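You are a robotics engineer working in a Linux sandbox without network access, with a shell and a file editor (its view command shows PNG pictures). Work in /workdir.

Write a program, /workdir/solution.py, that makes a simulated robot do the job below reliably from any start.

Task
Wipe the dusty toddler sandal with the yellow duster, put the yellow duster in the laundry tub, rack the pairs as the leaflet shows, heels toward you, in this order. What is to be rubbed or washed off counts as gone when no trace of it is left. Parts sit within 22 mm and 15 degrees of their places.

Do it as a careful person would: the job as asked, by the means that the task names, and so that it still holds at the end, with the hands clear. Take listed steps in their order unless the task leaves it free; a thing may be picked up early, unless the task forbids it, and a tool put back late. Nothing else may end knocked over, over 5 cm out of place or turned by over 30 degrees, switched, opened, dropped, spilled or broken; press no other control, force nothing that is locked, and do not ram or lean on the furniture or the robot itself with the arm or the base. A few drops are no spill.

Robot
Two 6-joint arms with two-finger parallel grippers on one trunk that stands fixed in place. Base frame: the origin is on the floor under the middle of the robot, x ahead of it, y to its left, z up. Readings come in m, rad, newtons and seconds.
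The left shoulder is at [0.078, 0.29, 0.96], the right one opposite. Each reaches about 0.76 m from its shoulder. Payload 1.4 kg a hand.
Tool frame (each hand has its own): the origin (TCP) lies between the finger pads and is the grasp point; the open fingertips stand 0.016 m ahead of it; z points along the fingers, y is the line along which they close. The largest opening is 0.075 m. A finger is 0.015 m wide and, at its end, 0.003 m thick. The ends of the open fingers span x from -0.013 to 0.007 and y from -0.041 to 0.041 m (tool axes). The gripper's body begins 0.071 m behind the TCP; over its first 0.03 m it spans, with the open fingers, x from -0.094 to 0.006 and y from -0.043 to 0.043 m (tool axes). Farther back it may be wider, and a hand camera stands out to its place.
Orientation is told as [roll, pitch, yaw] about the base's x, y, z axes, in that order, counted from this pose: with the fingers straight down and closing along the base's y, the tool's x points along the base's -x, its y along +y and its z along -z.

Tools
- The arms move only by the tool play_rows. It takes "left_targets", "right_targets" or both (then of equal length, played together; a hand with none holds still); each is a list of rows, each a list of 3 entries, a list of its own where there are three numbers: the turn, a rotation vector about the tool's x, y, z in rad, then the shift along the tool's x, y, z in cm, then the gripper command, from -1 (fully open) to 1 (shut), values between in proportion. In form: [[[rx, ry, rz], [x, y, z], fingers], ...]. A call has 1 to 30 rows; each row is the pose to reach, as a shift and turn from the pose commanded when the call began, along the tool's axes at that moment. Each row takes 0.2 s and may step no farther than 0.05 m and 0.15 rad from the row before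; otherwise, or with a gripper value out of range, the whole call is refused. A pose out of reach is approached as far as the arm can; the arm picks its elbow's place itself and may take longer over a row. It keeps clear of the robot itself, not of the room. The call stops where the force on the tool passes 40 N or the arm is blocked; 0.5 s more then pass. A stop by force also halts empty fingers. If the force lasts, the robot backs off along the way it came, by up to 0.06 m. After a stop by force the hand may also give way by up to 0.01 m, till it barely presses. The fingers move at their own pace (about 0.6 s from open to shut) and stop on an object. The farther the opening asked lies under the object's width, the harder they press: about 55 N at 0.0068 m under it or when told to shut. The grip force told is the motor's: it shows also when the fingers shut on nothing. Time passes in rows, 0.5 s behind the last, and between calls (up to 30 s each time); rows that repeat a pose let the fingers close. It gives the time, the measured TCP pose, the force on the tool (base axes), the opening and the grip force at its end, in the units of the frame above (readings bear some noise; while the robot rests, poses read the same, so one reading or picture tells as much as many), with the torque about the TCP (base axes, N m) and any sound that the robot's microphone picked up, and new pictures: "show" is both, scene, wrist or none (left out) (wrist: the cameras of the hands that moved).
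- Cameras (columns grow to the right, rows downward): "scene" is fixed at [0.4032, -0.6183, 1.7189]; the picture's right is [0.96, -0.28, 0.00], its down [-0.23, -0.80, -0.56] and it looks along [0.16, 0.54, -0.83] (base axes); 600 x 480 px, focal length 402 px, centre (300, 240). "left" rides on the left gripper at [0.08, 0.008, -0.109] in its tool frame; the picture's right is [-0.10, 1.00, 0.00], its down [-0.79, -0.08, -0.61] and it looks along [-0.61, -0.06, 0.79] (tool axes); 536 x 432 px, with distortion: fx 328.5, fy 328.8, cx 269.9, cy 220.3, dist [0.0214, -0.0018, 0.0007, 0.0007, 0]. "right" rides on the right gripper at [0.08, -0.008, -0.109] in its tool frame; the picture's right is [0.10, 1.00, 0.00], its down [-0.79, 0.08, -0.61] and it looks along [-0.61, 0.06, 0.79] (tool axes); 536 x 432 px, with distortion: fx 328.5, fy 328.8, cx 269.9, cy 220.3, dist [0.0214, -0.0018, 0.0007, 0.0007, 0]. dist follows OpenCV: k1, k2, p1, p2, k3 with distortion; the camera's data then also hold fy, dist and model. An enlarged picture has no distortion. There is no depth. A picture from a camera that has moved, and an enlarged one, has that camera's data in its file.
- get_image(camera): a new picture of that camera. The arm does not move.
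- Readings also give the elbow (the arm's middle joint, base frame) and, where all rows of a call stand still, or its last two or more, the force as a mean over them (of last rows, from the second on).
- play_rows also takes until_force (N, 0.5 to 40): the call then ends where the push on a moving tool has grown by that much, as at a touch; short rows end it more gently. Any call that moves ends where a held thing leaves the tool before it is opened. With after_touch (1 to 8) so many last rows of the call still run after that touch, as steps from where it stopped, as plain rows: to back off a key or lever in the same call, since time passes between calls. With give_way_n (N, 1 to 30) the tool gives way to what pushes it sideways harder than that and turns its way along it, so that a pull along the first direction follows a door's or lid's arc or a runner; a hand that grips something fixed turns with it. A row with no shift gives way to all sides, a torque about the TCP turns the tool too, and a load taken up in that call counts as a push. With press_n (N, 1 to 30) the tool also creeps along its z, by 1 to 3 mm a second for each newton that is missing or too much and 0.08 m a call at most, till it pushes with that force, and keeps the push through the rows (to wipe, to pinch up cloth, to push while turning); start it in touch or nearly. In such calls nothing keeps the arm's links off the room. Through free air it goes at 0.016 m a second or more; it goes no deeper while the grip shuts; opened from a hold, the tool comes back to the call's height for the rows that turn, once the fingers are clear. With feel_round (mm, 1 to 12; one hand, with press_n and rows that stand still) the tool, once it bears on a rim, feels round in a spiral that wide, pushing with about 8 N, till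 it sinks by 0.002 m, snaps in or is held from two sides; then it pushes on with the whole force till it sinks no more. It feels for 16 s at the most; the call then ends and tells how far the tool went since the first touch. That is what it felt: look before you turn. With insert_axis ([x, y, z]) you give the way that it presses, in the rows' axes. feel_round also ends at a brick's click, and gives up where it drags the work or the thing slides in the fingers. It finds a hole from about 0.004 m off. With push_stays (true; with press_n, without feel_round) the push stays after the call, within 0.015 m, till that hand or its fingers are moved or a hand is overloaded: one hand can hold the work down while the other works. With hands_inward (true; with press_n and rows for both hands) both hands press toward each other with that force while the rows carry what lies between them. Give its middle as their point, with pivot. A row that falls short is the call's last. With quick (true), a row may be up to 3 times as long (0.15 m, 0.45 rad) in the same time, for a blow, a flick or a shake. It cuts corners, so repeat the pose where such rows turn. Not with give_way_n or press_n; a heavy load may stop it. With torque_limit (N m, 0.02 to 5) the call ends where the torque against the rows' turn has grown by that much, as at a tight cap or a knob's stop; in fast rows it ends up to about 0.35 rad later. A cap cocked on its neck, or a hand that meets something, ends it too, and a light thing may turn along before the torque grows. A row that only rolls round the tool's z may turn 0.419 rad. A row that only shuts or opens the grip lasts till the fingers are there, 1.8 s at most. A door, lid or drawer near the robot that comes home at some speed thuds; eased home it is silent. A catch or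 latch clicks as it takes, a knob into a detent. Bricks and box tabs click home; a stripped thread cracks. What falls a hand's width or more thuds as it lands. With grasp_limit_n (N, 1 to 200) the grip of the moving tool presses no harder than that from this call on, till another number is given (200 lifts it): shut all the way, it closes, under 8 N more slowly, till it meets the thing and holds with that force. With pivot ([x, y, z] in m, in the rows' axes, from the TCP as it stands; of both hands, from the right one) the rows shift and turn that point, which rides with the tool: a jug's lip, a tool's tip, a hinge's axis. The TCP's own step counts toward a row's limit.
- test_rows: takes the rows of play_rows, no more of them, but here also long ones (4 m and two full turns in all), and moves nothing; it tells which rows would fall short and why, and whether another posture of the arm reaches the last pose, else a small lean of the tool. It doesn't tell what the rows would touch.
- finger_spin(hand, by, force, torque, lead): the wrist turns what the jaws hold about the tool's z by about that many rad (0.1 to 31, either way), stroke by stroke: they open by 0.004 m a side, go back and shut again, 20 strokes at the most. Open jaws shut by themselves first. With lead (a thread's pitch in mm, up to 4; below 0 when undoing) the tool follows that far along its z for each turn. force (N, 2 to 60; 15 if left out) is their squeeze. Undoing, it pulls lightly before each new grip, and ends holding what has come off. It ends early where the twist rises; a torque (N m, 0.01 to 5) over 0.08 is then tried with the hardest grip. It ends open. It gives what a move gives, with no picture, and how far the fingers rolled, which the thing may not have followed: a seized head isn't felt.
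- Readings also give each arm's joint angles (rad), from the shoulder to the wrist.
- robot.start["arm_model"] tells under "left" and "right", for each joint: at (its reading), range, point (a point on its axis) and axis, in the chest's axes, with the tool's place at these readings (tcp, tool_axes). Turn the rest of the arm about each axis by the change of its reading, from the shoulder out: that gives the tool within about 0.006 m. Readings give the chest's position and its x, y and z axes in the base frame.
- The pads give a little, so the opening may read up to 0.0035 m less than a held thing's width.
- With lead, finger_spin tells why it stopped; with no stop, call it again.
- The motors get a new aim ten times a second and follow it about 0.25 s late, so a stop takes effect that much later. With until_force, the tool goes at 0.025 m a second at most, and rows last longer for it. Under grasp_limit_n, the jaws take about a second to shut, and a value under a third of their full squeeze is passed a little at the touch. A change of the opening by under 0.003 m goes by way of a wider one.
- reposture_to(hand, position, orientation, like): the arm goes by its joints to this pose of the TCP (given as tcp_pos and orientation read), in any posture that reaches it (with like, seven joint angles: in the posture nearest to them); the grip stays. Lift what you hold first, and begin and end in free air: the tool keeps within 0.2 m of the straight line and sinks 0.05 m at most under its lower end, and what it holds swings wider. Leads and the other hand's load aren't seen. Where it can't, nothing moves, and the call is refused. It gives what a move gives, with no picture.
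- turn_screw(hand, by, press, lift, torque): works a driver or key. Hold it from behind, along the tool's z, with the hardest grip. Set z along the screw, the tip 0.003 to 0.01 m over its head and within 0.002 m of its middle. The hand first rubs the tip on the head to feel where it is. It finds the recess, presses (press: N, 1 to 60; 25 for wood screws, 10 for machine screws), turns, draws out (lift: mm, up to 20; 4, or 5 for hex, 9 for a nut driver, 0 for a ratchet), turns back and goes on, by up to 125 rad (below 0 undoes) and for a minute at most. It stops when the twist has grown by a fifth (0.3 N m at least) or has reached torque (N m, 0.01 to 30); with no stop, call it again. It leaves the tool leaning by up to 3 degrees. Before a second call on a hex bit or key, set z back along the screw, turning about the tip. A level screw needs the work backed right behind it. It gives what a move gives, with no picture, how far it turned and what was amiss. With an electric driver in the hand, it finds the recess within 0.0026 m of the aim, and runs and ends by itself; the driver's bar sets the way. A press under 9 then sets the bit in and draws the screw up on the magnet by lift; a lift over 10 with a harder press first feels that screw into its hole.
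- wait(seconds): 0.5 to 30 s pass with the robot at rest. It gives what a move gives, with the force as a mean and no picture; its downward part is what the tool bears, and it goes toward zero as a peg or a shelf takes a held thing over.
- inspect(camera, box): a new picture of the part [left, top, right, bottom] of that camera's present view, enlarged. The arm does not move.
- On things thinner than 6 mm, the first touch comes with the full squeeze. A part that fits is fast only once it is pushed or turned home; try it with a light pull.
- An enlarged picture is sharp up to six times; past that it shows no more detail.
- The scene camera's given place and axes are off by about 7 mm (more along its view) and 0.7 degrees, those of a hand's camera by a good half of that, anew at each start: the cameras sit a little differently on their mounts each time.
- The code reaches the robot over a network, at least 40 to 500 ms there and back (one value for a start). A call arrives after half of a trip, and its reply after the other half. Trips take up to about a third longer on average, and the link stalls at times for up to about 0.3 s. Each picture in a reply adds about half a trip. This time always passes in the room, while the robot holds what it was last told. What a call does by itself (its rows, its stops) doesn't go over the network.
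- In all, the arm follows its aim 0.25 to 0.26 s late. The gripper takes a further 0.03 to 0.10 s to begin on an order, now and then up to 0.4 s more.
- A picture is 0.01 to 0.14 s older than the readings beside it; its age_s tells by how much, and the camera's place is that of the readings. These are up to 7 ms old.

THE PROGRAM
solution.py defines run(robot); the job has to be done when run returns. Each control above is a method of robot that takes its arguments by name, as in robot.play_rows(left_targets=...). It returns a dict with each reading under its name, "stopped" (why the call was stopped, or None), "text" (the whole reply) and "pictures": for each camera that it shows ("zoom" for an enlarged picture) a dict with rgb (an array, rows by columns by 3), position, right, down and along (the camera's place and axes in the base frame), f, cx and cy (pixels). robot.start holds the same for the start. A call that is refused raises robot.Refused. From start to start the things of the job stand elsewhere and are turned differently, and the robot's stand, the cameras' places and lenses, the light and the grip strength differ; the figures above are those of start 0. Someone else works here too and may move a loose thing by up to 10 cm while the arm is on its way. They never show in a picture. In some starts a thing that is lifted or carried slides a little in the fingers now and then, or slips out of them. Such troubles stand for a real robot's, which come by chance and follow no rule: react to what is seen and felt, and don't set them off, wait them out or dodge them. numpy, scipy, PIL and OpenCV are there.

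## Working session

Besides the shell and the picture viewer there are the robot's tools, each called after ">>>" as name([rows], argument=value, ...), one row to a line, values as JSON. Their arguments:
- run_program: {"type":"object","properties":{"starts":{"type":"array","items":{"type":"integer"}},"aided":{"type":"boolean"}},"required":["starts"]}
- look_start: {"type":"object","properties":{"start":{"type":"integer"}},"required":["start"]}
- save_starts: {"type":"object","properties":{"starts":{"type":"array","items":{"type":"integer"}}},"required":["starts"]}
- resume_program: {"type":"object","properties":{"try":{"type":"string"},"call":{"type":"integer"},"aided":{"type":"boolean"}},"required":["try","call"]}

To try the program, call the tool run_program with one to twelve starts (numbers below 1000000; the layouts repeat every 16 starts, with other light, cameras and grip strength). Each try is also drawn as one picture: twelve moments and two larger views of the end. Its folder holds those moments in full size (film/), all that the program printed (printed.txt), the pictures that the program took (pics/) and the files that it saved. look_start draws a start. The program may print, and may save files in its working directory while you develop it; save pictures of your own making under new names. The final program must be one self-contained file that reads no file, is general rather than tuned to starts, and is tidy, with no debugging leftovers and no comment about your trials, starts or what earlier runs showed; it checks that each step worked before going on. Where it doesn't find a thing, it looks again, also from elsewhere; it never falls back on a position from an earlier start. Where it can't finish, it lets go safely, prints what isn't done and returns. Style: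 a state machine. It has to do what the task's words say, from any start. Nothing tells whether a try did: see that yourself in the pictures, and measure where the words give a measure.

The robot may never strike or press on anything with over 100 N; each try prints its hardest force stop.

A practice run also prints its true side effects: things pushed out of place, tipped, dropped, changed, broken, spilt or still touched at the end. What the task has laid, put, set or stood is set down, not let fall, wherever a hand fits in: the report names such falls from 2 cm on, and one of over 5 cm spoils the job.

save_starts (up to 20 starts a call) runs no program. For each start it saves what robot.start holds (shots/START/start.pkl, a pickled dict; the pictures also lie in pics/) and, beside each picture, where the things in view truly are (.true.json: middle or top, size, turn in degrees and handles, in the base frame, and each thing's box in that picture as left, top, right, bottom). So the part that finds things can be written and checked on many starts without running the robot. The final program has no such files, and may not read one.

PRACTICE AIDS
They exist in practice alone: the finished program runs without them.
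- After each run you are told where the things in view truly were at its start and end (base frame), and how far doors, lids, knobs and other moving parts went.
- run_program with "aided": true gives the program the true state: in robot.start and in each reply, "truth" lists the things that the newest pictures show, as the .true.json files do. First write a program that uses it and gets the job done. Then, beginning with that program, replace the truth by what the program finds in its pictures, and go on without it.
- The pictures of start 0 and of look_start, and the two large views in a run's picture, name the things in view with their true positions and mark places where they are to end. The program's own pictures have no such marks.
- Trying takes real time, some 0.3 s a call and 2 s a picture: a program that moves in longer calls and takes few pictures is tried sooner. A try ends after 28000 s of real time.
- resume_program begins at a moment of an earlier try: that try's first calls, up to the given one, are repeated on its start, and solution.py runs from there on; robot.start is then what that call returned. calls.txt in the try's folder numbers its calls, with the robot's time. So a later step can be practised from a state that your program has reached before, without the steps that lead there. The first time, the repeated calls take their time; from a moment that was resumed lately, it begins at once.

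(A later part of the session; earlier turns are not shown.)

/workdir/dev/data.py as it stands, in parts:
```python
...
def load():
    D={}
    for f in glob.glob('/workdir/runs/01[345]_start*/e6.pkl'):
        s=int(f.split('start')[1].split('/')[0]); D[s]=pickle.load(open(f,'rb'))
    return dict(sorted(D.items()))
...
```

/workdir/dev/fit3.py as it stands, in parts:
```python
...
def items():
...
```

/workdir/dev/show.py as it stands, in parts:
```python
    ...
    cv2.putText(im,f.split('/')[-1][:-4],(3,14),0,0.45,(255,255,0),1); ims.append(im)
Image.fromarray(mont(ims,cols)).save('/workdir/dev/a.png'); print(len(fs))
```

```bash
cd /workdir && ls runs/045_start1000 runs/045_start1000/film && ls runs/045_start1000/pics | tail -8 && cat runs/045_start1000/pics/$(ls runs/045_start1000/pics | grep json | tail -1) && cat dev/final.py && tail -5 runs/045_start1000/calls.txt && cat runs/045_start1000/printed.txt
```

```text
runs/045_start1000:
calls.txt
film
film.png
pics
printed.txt
solution.py

runs/045_start1000/film:
00_0s.png
01_40s.png
02_64s.png
03_108s.png
04_167s.png
05_234s.png
06_291s.png
07_411s.png
08_567s.png
09_742s.png
10_823s.png
11_959s.png
513_left.json
513_left.png
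515_left.json
515_left.png
516_zoom.json
516_zoom.png
517_zoom.json
517_zoom.png
{"position": [0.1803, -0.4169, 1.7683], "right": [0.6767, -0.7363, 0.0], "down": [-0.6123, -0.5628, -0.5552], "along": [0.4088, 0.3757, -0.8317], "f": 710.7, "cx": 182.5, "cy": 140.4, "age_s": 0.082}# final.py 'runs/NNN_*' : sandal at its last hand look + tub at the last survey  (needs rec.pkl)
import sys,glob,pickle; sys.path.insert(0,'/workdir/dev')
from util import *
A=[];B=[]
for r in sorted(glob.glob(sys.argv[1])):
    calls,snaps,F=rec(r)
    S=[s for s in snaps if isinstance(s['tag'],tuple) and s['tag'][2]=='left sandal']
    if snaps[-1]['poses']['left sandal'][2]<.76: continue
    s=S[-1]; c=loadpic(F[s['n']+1]); im=gam(c['rgb'],.8); u=px(c,s['poses']['left sandal'][:3]+[-.03,0,.015]).astype(int)
    u=np.clip(u,[100,110],[436,322]); A.append(cv2.resize(im[u[1]-110:u[1]+110,u[0]-100:u[0]+100],(300,330),interpolation=cv2.INTER_CUBIC))
    cv2.putText(A[-1],r.split('start')[1],(5,20),0,.7,(0,255,0),2)
    p=snaps[-1]['poses']['tub'][:3]; Z=[n for n,name,k,_ in calls if name=='inspect']
    i=[s['n'] for s in snaps if s['tag']=='SURVEY' ]; st=[s['n'] for s in snaps if s['tag']=='STOW_DUSTER'][-1]
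    n=[x for x in i if x>st][0]+2; c=loadpic(F[n]); u=px(c,p+[0,0,.02]).astype(int); h=int(.15*c['f']/np.linalg.norm(p-c['position']))
    im=np.pad(gam(c['rgb'],.8),((h,h),(h,h),(0,0))); B.append(cv2.resize(im[u[1]:u[1]+2*h,u[0]:u[0]+2*h],(300,300),interpolation=cv2.INTER_CUBIC))
T=[np.vstack(x) for x in zip(A,B)]
while len(T)%6: T.append(T[0]*0)
save(np.vstack([np.hstack(T[i:i+6]) for i in range(0,len(T),6)]))
462 950.7 s play_rows
463 952.0 s play_rows
464 953.6 s inspect
465 954.5 s inspect
466 958.9 s play_rows
PLACE: the left hand was stopped: stopped in row 7 (left hand): the held thing left the tool; the commanded pose is now the measured one
Done.
```

View /workdir/runs/045_start1000/film.png

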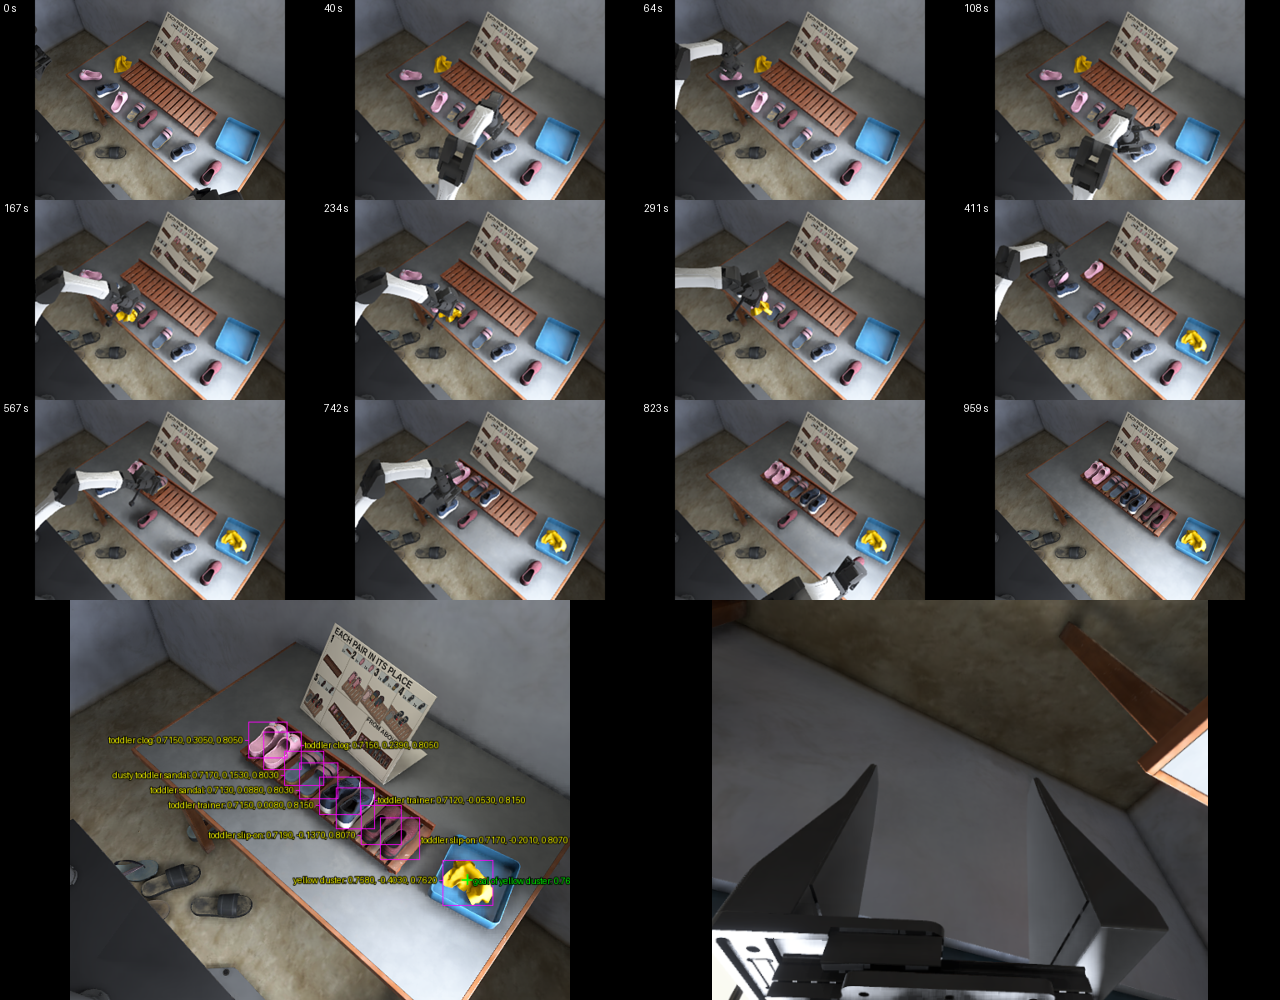

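```bash
cd /workdir && cat > dev/final2.py <<'EOF'
# final2.py 'runs/NNN_*' : clean runs; last close hand view of the racked dusty sandal + last view of the tub
import sys,glob,json,numpy as np,cv2
def cam(p):
    c=json.load(open(p)); return {k:(np.array(v) if isinstance(v,list) else v) for k,v in c.items()}
def px(c,p):
    d=p-c['position']; z=d@c['along']; return np.array([c['cx']+c['f']*(d@c['right'])/z,c['cy']+c['f']*(d@c['down'])/z]),z
def gam(im,g): return (255*(im/255.)**g).astype(np.uint8)
T=[]
for r in sorted(glob.glob(sys.argv[1])):
    s=int(r.split('start')[1]); L=s%16
    off=-.05 if L in(10,13,14) else -.1 if L==11 else 0
    p=np.array([.7176+off-.03,.158+off,.797])
    J=sorted(glob.glob(r+'/pics/*.json'),key=lambda f:int(f.split('/')[-1].split('_')[0]))
    best=None
    for j in J:
        if 'left' in j.split('/')[-1] or 'right' in j.split('/')[-1]:
            c=cam(j); u,z=px(c,p)
            if 0.08<z<.26 and 130<u[0]<410 and 60<u[1]<260:
                im=cv2.imread(j[:-4]+'png'); v=np.clip(u.astype(int),[100,110],[436,322])
                q=im[int(u[1])-12:int(u[1])+12,int(u[0])-12:int(u[0])+12].reshape(-1,3).astype(float)
                m=np.median(q,0)
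                if m[0]>m[2]*1.03 and m.mean()>45: best=im[v[1]-110:v[1]+110,v[0]-100:v[0]+100]
    a=cv2.resize(gam(best,.8),(300,330),interpolation=cv2.INTER_CUBIC) if best is not None else np.zeros((330,300,3),np.uint8)
    cv2.putText(a,str(s),(5,20),0,.7,(0,255,0),2)
    b=None
    for j in [j for j in J if 'zoom' in j][-2:]:
        im=cv2.imread(j[:-4]+'png'); f=im.astype(int)
        m=((f[...,0]>f[...,2]*1.35+8)&(f[...,1]>f[...,2]*1.2+5)).astype(np.uint8)
        n,l,st,ce=cv2.connectedComponentsWithStats(m)
        if n>1:
            k=1+st[1:,4].argmax()
            if b is None or st[k,4]>b[0]: b=(st[k,4],im,st[k])
    _,im,(x,y,w,h,_)=b; H=int(max(w,h)*.65); cx,cy=x+w//2,y+h//2
    im=np.pad(gam(im,.8),((H,H),(H,H),(0,0)))
    T.append(np.vstack([a,cv2.resize(im[cy:cy+2*H,cx:cx+2*H],(300,300),interpolation=cv2.INTER_CUBIC)]))
while len(T)%6: T.append(T[0]*0)
cv2.imwrite('/workdir/dev/a.png',np.vstack([np.hstack(T[i:i+6]) for i in range(0,len(T),6)]))
EOF
python3 dev/final2.py 'runs/045_*'
```

```text
(no output)
```

View /workdir/dev/a.png

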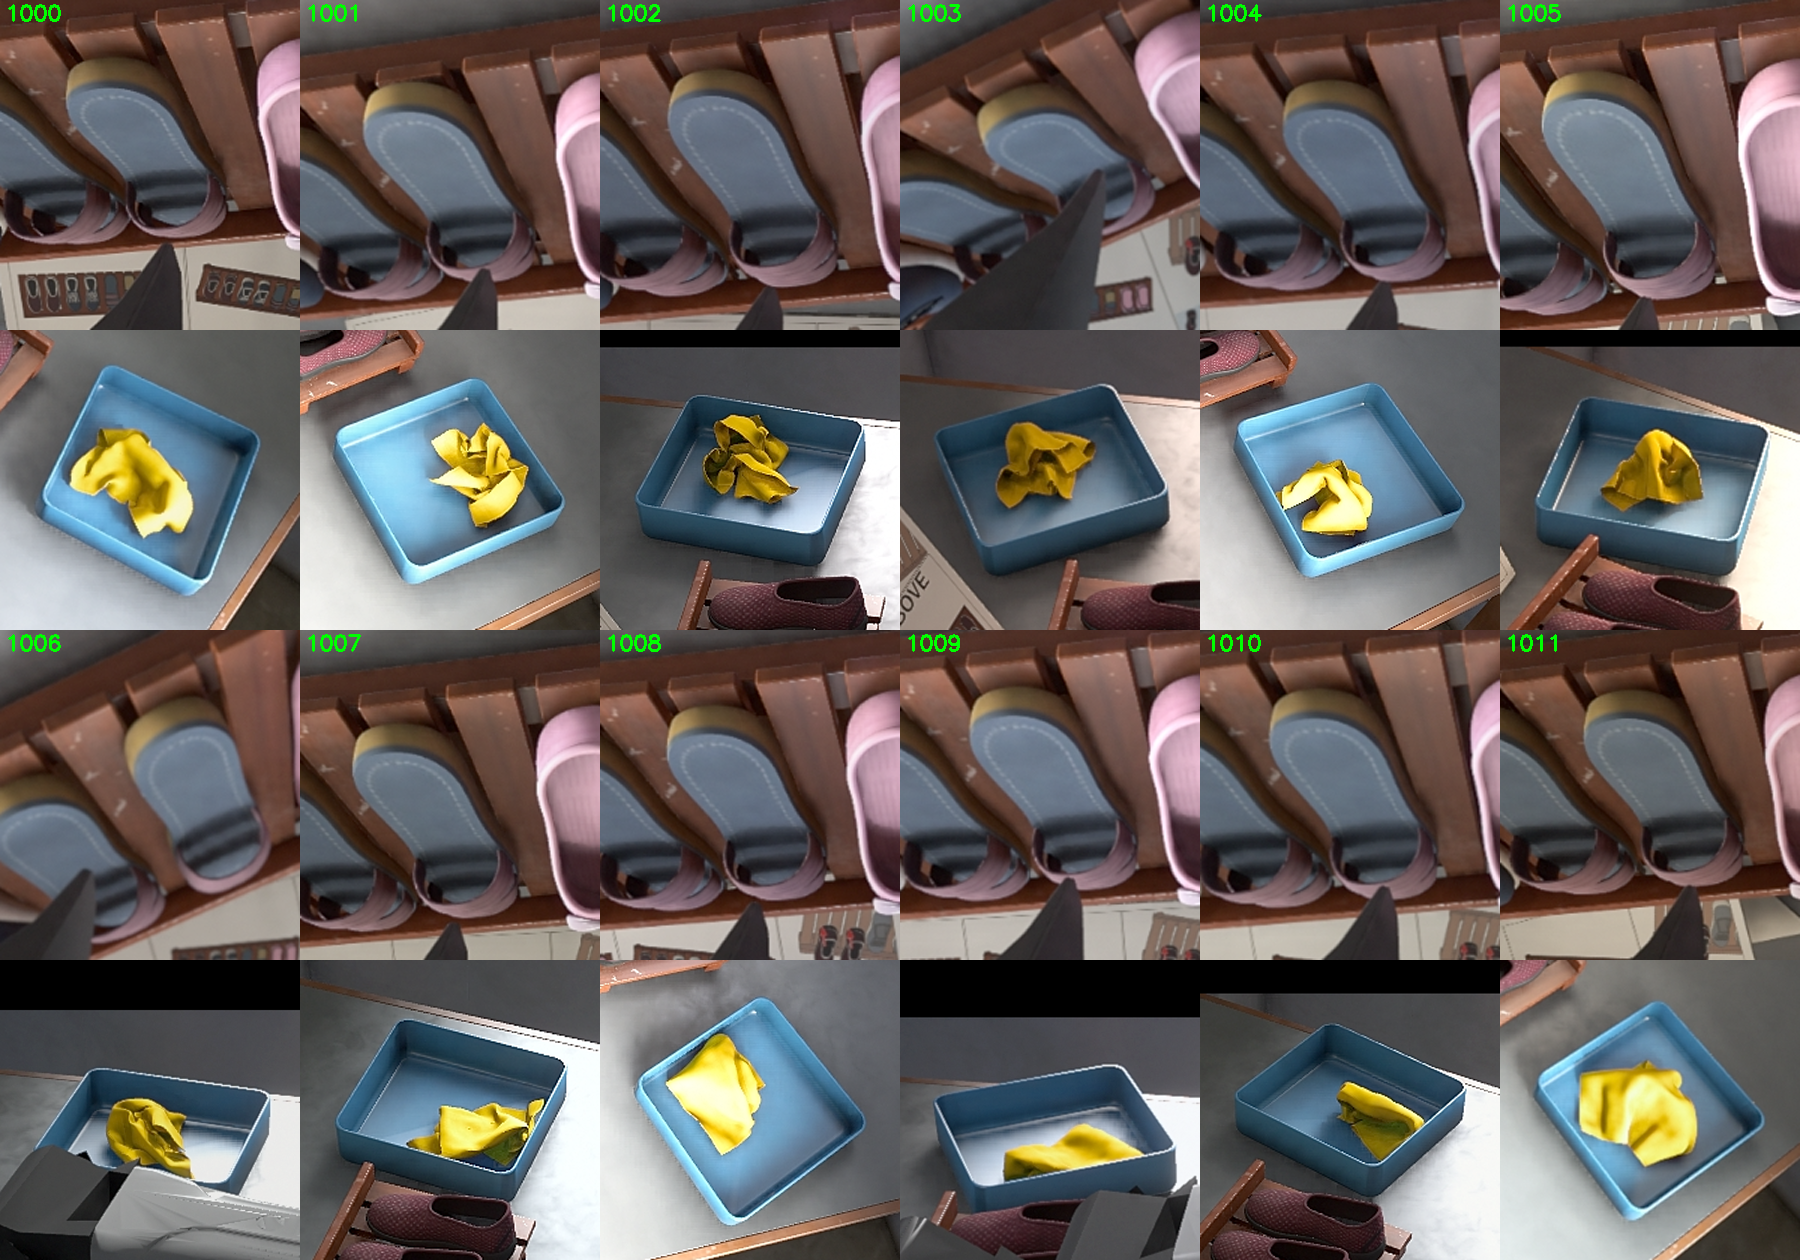

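```bash
cd /workdir && sed -n 520,1040p solution.py
```

```text
    def __init__(self, view, shape, pose, others=NOTHING):
        faces, self.areas, edges = shape.marks(view, pose, others)
        self.middles, self.colours = shape.middles[faces], shape.colours[faces]
        ends = view.project(placed(shape.points, pose))[0][edges]
        run = ends[:, 1] - ends[:, 0]
        self.lengths = np.linalg.norm(run, axis=1) + 1e-6
        self.normals = run[:, ::-1] * [-1, 1] / self.lengths[:, None]
        self.points = shape.points[edges].mean(1)
        self.usable = len(edges) > 10 and self.areas.sum() > 0.1
        self.scale = np.median(view.scale(placed(self.points, pose))) if self.usable else 0.0

    def match(self, view, put, blur):
        """How well colours and edges (blurred by so many metres) agree with the picture, where `put` takes them."""
        colour = view.colour(put(self.middles), self.colours) @ self.areas
        edges = view.edge(view.project(put(self.points))[0], self.normals, blur * self.scale) @ self.lengths
        return colour, edges / self.lengths.sum()

    def rate(self, view, pose):
        if not self.usable:
            return Fit(pose)
        colour, edges = self.match(view, lambda points: placed(points, pose[None]), 0.0007)
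        return Fit(pose, colour[0] / self.areas.sum(), edges[0], self.areas.sum(), self.lengths.sum())

    def pulls(self, view, at, reach):
        """For each piece of edge, the way (mm) to the nearest clear edge in the picture, and its weight."""
        per_mm, steps = self.scale / 1000, span(reach, reach / 12)
        clear = view.edge(at + (steps * per_mm)[:, None, None] * self.normals, self.normals, 0.25 * reach * per_mm)
        best = (clear * np.exp(-1.4 * (steps / reach) ** 2)[:, None]).argmax(0)
        trust = clear[best, np.arange(len(best))] ** 2 / (1 + (3 * steps[best] / reach) ** 2)
        return steps[best], np.minimum(self.lengths / per_mm, 12) / 15 * trust


def patterns(view, shapes, poses, others=NOTHING):
    solids = [placed(shape.triangles, pose) for shape, pose in zip(shapes, poses)]
    return [Pattern(view, shape, pose, np.vstack([others] + solids[:i] + solids[i + 1:]))
            for i, (shape, pose) in enumerate(zip(shapes, poses))]


def near_colour(view, colour, places, radius):
    """Those of a grid of places (rows, columns, xyz) that have a patch of the colour within the radius."""
    patch = ndimage.uniform_filter(view.colour(places + 0.03 * UP, HUES[colour]), 3) > 0.35
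    step = np.linalg.norm(places[1, 0, :2] - places[0, 0, :2])
    return places[(ndimage.distance_transform_edt(~patch) * step <= radius) & patch.any()]


def upright(headings):
    """The turns (heading, pitch, roll) of a thing that stands level with these headings, given in degrees."""
    return deg(grid(headings, [0], [0]))


def search(view, shape, places, turns, others=NOTHING, count=6, apart=0.025):
    """The best rough matches of a shape that rests on one of the places in one of the turns, no two of them alike."""
    found = [np.zeros((0, 7))]
    tiles = np.floor(places[:, :2] / 0.09)
    for angles in turns:
        lift = -placed(shape.points, np.r_[0, 0, 0, angles])[:, 2].min() * UP
        for tile in np.unique(tiles, axis=0):
            part = places[(tiles == tile).all(1)] + lift
            middle = np.r_[part.mean(0), angles]
            pattern = Pattern(view, shape, middle, others)
            if pattern.usable:
                shifts = (part - middle[:3])[:, None]
                colour, edges = pattern.match(view, lambda points: placed(points, middle) + shifts, 0.0035)
                edges *= min(1.0, 3 * pattern.areas.sum())
                found.append(np.c_[part, np.tile(angles, (len(part), 1)), colour + 2 * edges])
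    found, best = np.vstack(found), []
    while len(best) < count and len(found):
        best.append(found[found[:, 6].argmax(), :6])
        found = found[(np.linalg.norm(found[:, :3] - best[-1][:3], axis=1) > apart)
                      | (np.cos(found[:, 3:6] - best[-1][3:]).min(1) < 0.7)]
    return best


def adjust(view, shapes, poses, gives, spread, sway=np.zeros(6), others=NOTHING, reaches=(7, 5, 4, 3, 2, 1.5)):
    """Pull the edges of shapes onto those of the picture, looking so many mm far in turn.

    Each shape's outline may shift by about its entry in `gives`; a level one stays level and at its height.
    The camera may sway with the covariance `spread`. Gives the sway, the covariance that is left to it, and the fits.
    """
    spreads = [np.diag(np.repeat([give, give / shape.radius], 3)) ** 2 for shape, give in zip(shapes, gives)]
    normal = stiffness = np.linalg.inv(block_diag(spread, *spreads))
    state = np.r_[sway, np.zeros(6 * len(shapes))]
    for number, reach in enumerate((*reaches, None)):
        camera, now = view.swayed(state[:6]), np.reshape(poses, (-1, 6)) + state[6:].reshape(-1, 6)
        if number % 3 == 0 or reach is None:
            seen = patterns(camera, shapes, now, others)
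        if reach is None:
            fits = [pattern.rate(camera, pose) for pattern, pose in zip(seen, now)]
            return state[:6], np.linalg.inv(normal)[:6, :6], fits
        normal, pull = stiffness.copy(), -stiffness @ state
        cameras = [view.swayed(state[:6] + 1e-4 * unit) for unit in np.eye(6)]
        for i, pattern in enumerate(seen):
            if pattern.usable:
                free = np.arange(6) if askew(poses[i]) else np.array([0, 1, 3])
                points = placed(pattern.points, now[i])
                at = camera.project(points)[0]
                moved = [other.project(points)[0] for other in cameras]
                moved += list(camera.project(placed(pattern.points, now[i] + 1e-4 * np.eye(6)[free]))[0])
                slopes = ((np.array(moved) - at) * pattern.normals).sum(2) * 1e7 / pattern.scale
                ways, weights = pattern.pulls(camera, at, reach)
                index = np.r_[0:6, 6 + 6 * i + free]
                normal[np.ix_(index, index)] += (slopes * weights) @ slopes.T
                pull[index] += (slopes * weights) @ ways
        state += np.linalg.solve(normal, pull)


def refine(view, shape, pose, others=NOTHING, give=0.03):
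    """The fit of one shape near a pose, in the picture of a camera whose place is taken as given."""
    return adjust(view, [shape], [pose], [give], 1e-12 * np.eye(6), others=others)[2][0]


def rough_sways(view, shapes, poses, spread):
    """Some guesses at how far a camera is swayed from its given place, going by things at known poses."""
    random, root = np.random.default_rng(0), np.linalg.cholesky(spread)
    seen = [(pattern, pose) for pattern, pose in zip(patterns(view, shapes, poses), poses) if pattern.usable]
    for width in (0.8, 1.3, 2.0):
        draws = np.vstack([np.zeros(6), width * random.normal(size=(1500, 6))])
        for blur, scatter in ((0.006, 0.3), (0.004, 0.15), (0.003, 0.07), (0.002, 0.0)):
            scores, sways = -0.01 * (draws ** 2).sum(1), draws @ root.T
            for pattern, pose in seen:
                colour, edges = pattern.match(view, lambda points: view.unswayed(placed(points, pose), sways), blur)
                scores += (colour / pattern.areas.sum() + 2 * edges) * min(1, pattern.lengths.sum() / 500)
            best = draws[np.argsort(-scores)[:15]]
            draws = np.vstack([best, np.repeat(best, 30, 0) + width * scatter * random.normal(size=(450, 6))])
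        yield root @ best[0]


def best_sway(view, shapes, poses, gives, spread):
    """How far a camera is swayed from its given place, going by things at known poses; see adjust."""
    def score(result):
        sway, _, fits = result
        return sum(merit(fit) * min(1, fit.length / 500) for fit in fits) - 0.01 * sway @ np.linalg.solve(spread, sway)

    guesses = rough_sways(view, shapes, poses, spread)
    return max((adjust(view, shapes, poses, gives, spread, sway) for sway in guesses), key=score)[0]


def finger_cover(position, axes, width):
    """Triangles that stand for what the gripper hides from its own camera."""
    finger = np.array([(0.005, 0.002, 0.019), (-0.005, -0.001, 0.018), (-0.085, 0.0, -0.062), (0.007, 0.034, -0.062)])
    both = [(finger + [0, width / 2, 0]) * [1, side, 1] for side in (1, -1)]
    body = np.array([(0.007, 0.08, -0.06), (0.007, -0.08, -0.06), (-0.09, -0.08, -0.06), (-0.09, 0.08, -0.06)])
    return position + np.array([quad[corners] for quad in both + [body] for corners in ([0, 1, 2], [0, 2, 3])]) @ axes.T


def mount_error(view, position, axes, width):
    """How far (tool axes) a hand's camera sits from its given place, going by the fingers' edges in its picture."""
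    lines = np.array([[(-45.5, 1.5, -29), (-5.5, 0, 16.5)], [(4.5, 3, 16.5), (6.5, 7, -14)],
                      [(6.5, 7, -14), (6.5, 23, -51)]])
    lines = lines[[0, 0, 1, 2]] / 1000 + [0, width / 2, 0]
    lines = np.vstack([lines, lines * [1, -1, 1]])
    along = np.linspace(0.08, 0.92, 8)[:, None, None]
    points = position + (lines[:, 0] + along * (lines[:, 1] - lines[:, 0])).reshape(-1, 3) @ axes.T
    run = np.tile(np.diff(view.project(position + lines @ axes.T)[0], axis=1)[:, 0], (8, 1))
    normals = run[:, ::-1] * [-1, 1] / np.linalg.norm(run, axis=1, keepdims=True)
    errors = grid(span(0.008, 0.001), span(0.009, 0.0005), span(0.006, 0.001))
    clear = view.edge(view.project(points - (errors @ axes.T)[:, None])[0], normals, 1.4).mean(1)
    return errors[(clear - 1000 * (errors ** 2).sum(1)).argmax()]


# ---------------------------------------------------------------- where the things are

class Trouble(Exception):
    """A step did not go as it should."""


class Thing:
    """A thing's shape and its pose as the scene camera has it; None while that is not known.

    `last_fit` is how it showed in the last survey. While it is `doubtful`, it needs a close look.
    A search for it begins at its `last_place`; its `misses` are the places where it has since been sought in vain.
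    """

    def __init__(self, name, shape):
        self.name, self.shape, self.held, self.last_place = name, shape, False, np.zeros(3)
        self.pose, self.doubtful, self.last_fit, self.misses = None, False, None, []

    def put(self, pose, doubtful=False):
        if pose is None or self.pose is None or apart(pose, self.pose) > 0.02:
            self.last_fit = None
        self.pose, self.doubtful = pose, doubtful

    @property
    def solid(self):
        return placed(self.shape.triangles, self.pose)

    def distance(self, points):
        return self.shape.distance(unplaced(points, self.pose))


class Shoe(Thing):
    """Until it is `told` from its mate by its `curves`, a shoe's pose may be that of the mate.

    It is `set_down` if a hand left it where it is, and `passed` once the job has gone on to the next shoe.
    """

    def __init__(self, kind, foot, place):
        super().__init__(f"{'left' if foot > 0 else 'right'} {kind}", shoe_shape(KINDS[kind], foot))
        self.kind, self.foot, self.place = KINDS[kind], foot, place
        self.told, self.curves, self.dust = False, [], 0.0
        self.set_down, self.passed, self.reseated = False, False, 0

    def swap(self, mate):
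        """Take each of the two for the other."""
        for name in ("pose", "doubtful", "last_fit", "last_place"):
            own, other = getattr(self, name), getattr(mate, name)
            setattr(self, name, other)
            setattr(mate, name, own)


def apart(pose, other):
    """How far two poses are from each other, counting a turn by what it does 5 cm from the middle."""
    return max(np.linalg.norm(pose[:2] - other[:2]), 0.05 * twist_between(pose, other))


def twist_between(pose, other):
    return np.linalg.norm(turn_vector(axes_of(pose) @ axes_of(other).T))


def close(pose, other, shift, twist):
    return np.linalg.norm(pose[:3] - other[:3]) < shift and twist_between(pose, other) < twist


def best_view(views, pose):
    return min(views, key=lambda view: np.abs(view.project(pose[:3] + 0.02 * UP)[0] / view.size - 0.5).max())


# How far the scene camera may be swayed from its given place.
SCENE_SPREAD = np.diag([0.006] * 3 + [0.008] * 3) ** 2

# The credit that a fit needs to be taken for a missing shoe.
WEAK_FIT, CLEAR_FIT = 1.25, 1.45

# The turns in which to look for a shoe: standing, and propped up at one end or side, on its side or upside down.
STANDING = upright(np.arange(0, 360, 15))
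FALLEN = np.vstack([deg(grid(np.arange(0, 360, 15), [pitch], [roll])) for pitch, roll in
                    ((-20, 0), (20, 0), (0, -30), (0, 30), (0, -85), (0, 85), (0, 180))])


class Scene:
    """Finds the things of the job in pictures, and keeps track of them."""

    def __init__(self, robot):
        self.robot = robot
        self.camera, self.sway = View(robot.start["pictures"]["scene"]), np.zeros(6)
        self.rack, self.tub = Thing("rack", rack_shape()), Thing("tub", tub_shape())
        self.leaflet = Thing("leaflet", block_shape(0.1, 0.36, 0.26, "white"))
        self.duster = Thing("duster", block_shape(0.06, 0.06, 0.03, "yellow"))
        self.shoes = [Shoe(*step) for step in LEAFLET]
        self.sandal = None
        self.cloth, self.cloth_view = np.zeros((0, 3)), None
        self.ground = np.zeros((0, 2))
        self.cover = np.zeros((0, 4))
        self.views = []

    def known(self, *but):
        """The things with a modelled look whose poses are known."""
        return [t for t in (self.rack, self.tub, *self.shoes) if t.pose is not None and t not in but]

    def obstacles(self, *but):
        return self.known(*but) + [t for t in (self.leaflet, self.duster) if t.pose is not None and t not in but]

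    def solids(self, *but):
        return np.vstack([NOTHING] + [thing.solid for thing in self.known(*but)])

    def missing(self):
        return [shoe for shoe in self.shoes if shoe.pose is None and not shoe.held]

    def pair(self, shoe):
        return [mate for mate in self.shoes if mate.kind is shoe.kind]

    def goal(self, shoe, back=0.005):
        """A shoe's pose in the leaflet, taken back a little to keep its toe off the rack's rail."""
        return level(spot((-0.0034 - back, shoe.place, RACK_TOP), self.rack.pose), self.rack.pose[3])

    def near_goal(self, shoe):
        return shoe.pose is not None and close(shoe.pose, self.goal(shoe, 0.0), 0.018, deg(12))

    def racked(self, shoe):
        """Whether a shoe has been set down well at its place, or stands well enough to be left alone by now."""
        return self.near_goal(shoe) and (shoe.passed or shoe.reseated >= 2
                                         or shoe.set_down and close(shoe.pose, self.goal(shoe, 0.004), 0.011, deg(7)))

    def floor(self, points):
        """The height of what bears a thing at these places: the rack, the tub or the table."""
        height = np.full(points.shape[:-1], TABLE)
        for thing, half, top in ((self.rack, (0.086, 0.3), RACK_TOP), (self.tub, (0.09, 0.083), 0.004)):
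            if thing.pose is not None:
                height[(np.abs(unplaced(points, thing.pose)[..., :2]) < half).all(-1)] += top
        return height

    def on_table(self, points):
        """Which of the points lie among the places where things have stood, and so surely over the table."""
        sides = np.roll(self.ground, -1, 0) - self.ground
        arms = points[..., None, :2] - self.ground
        return (sides[:, 0] * arms[..., 1] - sides[:, 1] * arms[..., 0] >= 0).all(-1)

    def places(self, xs, ys):
        """A grid of places given in the rack's axes, each at the height of what lies there."""
        places = placed(grid(xs, ys, [0.0]), self.rack.pose)
        places[:, 2] = self.floor(places)
        return places.reshape(len(xs), len(ys), 3)

    def vacant(self, points, margin, *but):
        free = np.ones(len(points), bool)
        for shoe in self.known(self.rack, self.tub, *but):
            free &= shoe.distance(points) > margin
        return free

    def zoom(self, points):
        """An enlarged picture of the part of the scene that holds these points, without what the arms cover."""
        at, full = self.camera.swayed(self.sway).project(points)[0], self.camera.size
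        size = np.ceil(full * np.clip((np.ptp(at, axis=0) / full).max(), 1 / 7, 1)).astype(int)
        corner = np.clip((at.min(0) + at.max(0) - size) / 2, 0, full - size).astype(int)
        reply = self.robot.inspect(camera="scene", box=[*corner.tolist(), *(corner + size).tolist()])
        view = View(reply["pictures"]["zoom"]).swayed(self.sway)
        view.hide(balls=self.cover)
        return view

    def close_up(self, pose):
        return self.zoom(pose[:3] + grid([-0.09, 0.09], [-0.09, 0.09], [0.0, 0.05]))

    def survey(self, cover):
        """Look at the whole table past the balls that cover the arms; note the things that look changed."""
        self.cover = cover
        if self.rack.pose is None or self.rack.doubtful:
            self.survey_rack()
        if self.rack.pose is None:
            return
        self.views = [self.zoom(placed(grid([-0.3, 0.08], [-0.06 * end, 0.6 * end], [0.0, 0.07]), self.rack.pose))
                      for end in (1, -1)]
        if (clearance(self.camera.eye, self.cloth, cover) > 0).all():
            self.find_duster(self.views)
        for thing in self.known():
            fit = refine(best_view(self.views, thing.pose), thing.shape, thing.pose, self.solids(thing))
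            if fit.share > (0.25 if thing is self.rack else 0.5):
                before = thing.last_fit or Fit(fit.pose, colour=1.5)
                shifted = merit(fit) > 1.3 and apart(fit.pose, before.pose) > 0.012
                thing.doubtful |= shifted or merit(fit) < merit(before) - 0.5
                thing.last_fit = fit
        if self.tub.pose is None or self.tub.doubtful:
            self.find_tub(self.views)

    def match_rack(self, view):
        """The camera's sway and the rack's fit that agree best. The slats repeat, so each pitch is tried anew."""
        shape, others, tries = self.rack.shape, self.solids(self.rack), [(np.zeros(6), Fit())]
        xs, ys = np.arange(0.4, 0.95, 0.012), span(0.36, 0.012)
        places = near_colour(view, "wood", grid(xs, ys, [TABLE]).reshape(len(xs), -1, 3), 0.1)
        for rough in search(view, shape, places[view.shows(places)], upright(span(20, 4)), others, 1):
            for pitch in span(0.024, 0.006):
                sway = np.r_[0, 0, 0, pitch * view.axes[:, 0]]
                camera = view.swayed(sway)
                middle = camera.onto(view.project(rough[:3] + RACK_TOP * UP)[0], TABLE + RACK_TOP)
                places = grid(middle[0] + span(0.012, 0.004), middle[1] + span(0.06, 0.003), [TABLE])
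                for pose in search(camera, shape, places, rough[3:] + upright(span(3, 1.5)), others, 2, 0.02):
                    found, _, fits = adjust(view, [shape], [pose], [0.03], SCENE_SPREAD, sway, others)
                    tries.append((found, fits[0]))
        return max(tries, key=lambda pair: merit(pair[1]))

    def survey_rack(self):
        """Find the rack, unless it is known and unmoved, and correct the scene camera's place by it."""
        rack, self.rack.doubtful = self.rack, False
        rough = self.match_rack(View(self.robot.get_image(camera="scene")["pictures"]["scene"]).swayed(self.sway))[1]
        if rough.pose is not None:
            view = self.zoom(placed(grid([-0.12, 0.12], [-0.37, 0.37], [0.0, 0.06]), rough.pose))
            sway, fit = self.match_rack(view)
            unmoved = 0.0 if rack.pose is None else merit(refine(view, rack.shape, rack.pose, self.solids(rack), 0.003))
            if merit(fit) > max(1.0, unmoved + 0.25):
                self.sway = self.sway + sway
                self.put_rack(fit.pose)

    def find_rack(self, view):
        fit = self.match_rack(view)[1]
        if merit(fit) > 1.5 and fit.share > 0.4:
            self.put_rack(fit.pose)

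    def count_slats(self, view):
        """Shift the rack by a slat if a close view of its end shows that it ends elsewhere."""
        rack = self.rack
        poses = [level(spot((0, slats * SLAT_PITCH, 0), rack.pose), rack.pose[3]) for slats in (0, -1, 1)]
        merits = [merit(Pattern(view, rack.shape, pose, self.solids(rack)).rate(view, pose)) for pose in poses]
        self.put_rack(poses[np.argmax(np.add(merits, [0.08, 0, 0]))])

    def put_rack(self, pose):
        self.rack.put(pose)
        self.leaflet.put(level(spot((0.225, 0, 0), pose), pose[3]))

    def draped(self, view, pixels):
        """The points of a cloth that shows at these pixels, and so lies over whatever it hides there."""
        heights = np.linspace(TABLE + 0.1, TABLE, 26)
        rays = np.array([view.onto(pixels, height) for height in heights])
        met = np.any([thing.distance(rays) < 0.002 for thing in self.known()], 0)
        under = np.where(met.any(0), heights[met.argmax(0)], TABLE)
        return view.onto(pixels, np.maximum(under, np.percentile(under, 80)) + 0.013)

    def find_duster(self, views):
        """The duster is the largest yellow patch; `cloth` holds points of it."""
        patches = [(0, np.zeros((0, 3)), self.camera)]
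        for view in views:
            for pixels in view.yellow_patches():
                points = self.draped(view, pixels)
                if np.linalg.norm(points.mean(0) - self.rack.pose[:3]) < 0.75:
                    patches.append((len(points) / view.scale(points.mean(0)) ** 2, points, view))
        self.cloth, self.cloth_view = max(patches, key=lambda patch: patch[0])[1:]
        self.duster.pose = level(self.cloth.mean(0) - 0.013 * UP, 0.0) if len(self.cloth) else None

    def forget_duster(self):
        self.find_duster([])

    def confirm_duster(self):
        """Make sure that what shows of the duster past the arms lies where the duster was."""
        view = self.zoom(self.cloth.mean(0) + grid([-0.2, 0.2], [-0.2, 0.2], [0.0]))
        before = KDTree(view.slid(self.cloth, TABLE))
        self.find_duster([view])
        if (before.query(view.slid(self.cloth, TABLE))[0] > 0.02).sum() > 0.25 * len(self.cloth):
            raise Trouble("the duster has moved")

    def find_tub(self, views):
        """Search for the tub. It stays where it was unless it fits better elsewhere."""
        tub, places = self.tub, self.places(span(0.3, 0.01), span(0.7, 0.01)) * [1, 1, 0] + TABLE * UP
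        starts, turns = [tub.pose] * (tub.pose is not None), upright(np.arange(-80, 91, 10))
        for view in views:
            starts += search(view, tub.shape, near_colour(view, "aqua", places, 0.07), turns, count=4)
        fits = [refine(best_view(views, pose), tub.shape, pose, self.solids(tub)) for pose in starts]
        fits = [fit for fit in fits if fit.share > 0.4 and fit.colour > 0.3 and merit(fit) > 1.3]
        tub.put(max(fits, key=lambda fit: merit(fit) + 1.2 * fit.share).pose if fits else tub.pose)

    def find_shoes(self, views, least):
        """Search for the missing shoes, taking the clearest first. Gives those that were found.

        A fit needs the `least` credit, and more where the shoe has been looked for in vain.
        Only a shoe that has been seen from nearby before is also looked for as a fallen one.
        If its mate may have moved too, the two have to be told apart anew.
        """
        missing = self.missing()
        for pair in map(self.pair, missing):
            if all(shoe in missing or shoe.doubtful and not shoe.passed for shoe in pair):
                for shoe in pair:
                    shoe.told, shoe.curves = False, []
        places = self.places(np.arange(-0.34, 0.2, 0.007), span(0.68, 0.007))
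        for turns in (STANDING, STANDING, FALLEN):
            fits = []
            for shoe in self.missing():
                sought_already = shoe.foot < 0 and self.pair(shoe)[0] in self.missing()
                if sought_already or turns is FALLEN and not shoe.last_place.any():
                    continue
                for view in views:
                    near = near_colour(view, shoe.kind.colour, places, 0.035)
                    near = near[view.shows(near) & self.vacant(near, 0.0)]
                    starts = search(view, shoe.shape, near, turns, self.solids())
                    fits += [(refine(view, shoe.shape, pose, self.solids()), shoe.kind) for pose in starts]
            for fit, kind in sorted(fits, key=lambda pair: -merit(pair[0]) - 0.3 * pair[0].share):
                shoe = next((shoe for shoe in self.missing() if shoe.kind is kind), None)
                spine = placed(grid(span(0.05, 0.025), [0], [0.02]), fit.pose)
                if shoe and fit.share > 0.35 and self.vacant(spine, 0.008).all():
                    misses = sum(np.linalg.norm(fit.pose[:2] - miss[:2]) < 0.06 for miss in shoe.misses)
                    if self.credit(shoe, fit) > least + 0.2 * misses:
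                        shoe.put(fit.pose, doubtful=True)
        return [shoe for shoe in missing if shoe.pose is not None]

    def search(self):
        """Find the missing shoes in the latest views of the scene camera, and fit each in a close-up."""
        for shoe in self.find_shoes(self.views, WEAK_FIT):
            if not askew(shoe.pose):
                shoe.pose = self.standing_fit(self.close_up(shoe.pose), shoe).pose

    def standing_fit(self, view, shoe, near=None):
        """The best fit of a shoe that stands level within a few centimetres of a pose, by default its own."""
        near = shoe.pose if near is None else near
        places, others = near[:3] + grid(span(0.03, 0.005), span(0.03, 0.005), [0]), self.solids(shoe)
        places[:, 2] = self.floor(places)
        starts = search(view, shoe.shape, places, STANDING + [near[3], 0, 0], others, 4, 0.012)
        fits = [refine(view, shoe.shape, start, others) for start in [self.stood_up(near), *starts]]
        return max(fits, key=lambda fit: self.credit(shoe, fit))

    def stood_up(self, pose):
        return level(np.r_[pose[:2], self.floor(pose[None, :3])], pose[3])

    def fallen_fits(self, view, shoe):
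        """Fits of a shoe that may lie in any way near its pose, each slid along the line of sight until it rests."""
        places = grid(shoe.pose[0] + span(0.049, 0.007), shoe.pose[1] + span(0.049, 0.007), [TABLE, TABLE + RACK_TOP])
        places, others = places[places[:, 2] < self.floor(places) + 0.01], self.solids(shoe)
        for start in [shoe.pose + [0, 0, 0, 0, 0.001, 0], *search(view, shoe.shape, places, FALLEN, others, 12, 0.012)]:
            pose = refine(view, shoe.shape, start, others).pose
            for give in (0.02, 0.003):
                gaps, ray = self.gaps(shoe, pose), pose[:3] - view.eye
                drop = np.clip(gaps[gaps > -0.025].min(initial=0.02), -0.02, 0.02)
                fit = refine(view, shoe.shape, pose - np.r_[ray * drop / ray[2], 0, 0, 0], others, give)
                pose = fit.pose
            yield fit

    def gaps(self, shoe, pose):
        """How high the points of a shoe at this pose are above what bears it."""
        points = placed(shoe.shape.points * [0.95, 0.9, 1], pose)
        return points[:, 2] - self.floor(points)

    def credit(self, shoe, fit):
        """The merit of a shoe's fit, less for what of it would lie within the furniture or the other shoes."""
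        within = ~self.vacant(placed(shoe.shape.points * [0.85, 0.7, 0.8], fit.pose), 0.001, shoe)
        return merit(fit) - 2 * np.mean(self.gaps(shoe, fit.pose) < -0.01) - 2 * within.mean()

    def locate(self, view, shoe):
        """The fit of a shoe near its pose in a close view: standing, unless it clearly does not."""
        def tread(fit):
            return view.lined(placed(grid(np.arange(-0.05, 0.005, 0.001), span(0.012, 0.001), [0.01]), fit.pose)) - 0.3

        def score(fit):
            return self.credit(shoe, fit) + (tread(fit) if abs(quarters(fit.pose[5])) == 2 else 0.0)

        standing = self.standing_fit(view, shoe)
        if score(standing) > 2.1 and tread(standing) < 0 and not askew(shoe.pose):
            return standing
        fallen = max(self.fallen_fits(view, shoe), key=score)
        standing = max(standing, self.standing_fit(view, shoe, fallen.pose), key=score)
        lead = 0.5 if shoe.passed or axes_of(fallen.pose)[2, 2] > np.cos(deg(12)) else 0.2
        return fallen if fallen.share > 0.65 and score(fallen) > score(standing) + lead else standing

    def mark_ground(self):
        feet = [placed(thing.shape.points * 0.9, thing.pose)[:, :2] for thing in self.known()]
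        self.ground = cv2.convexHull(np.vstack(feet + [self.ground]).astype(np.float32))[:, 0]
```

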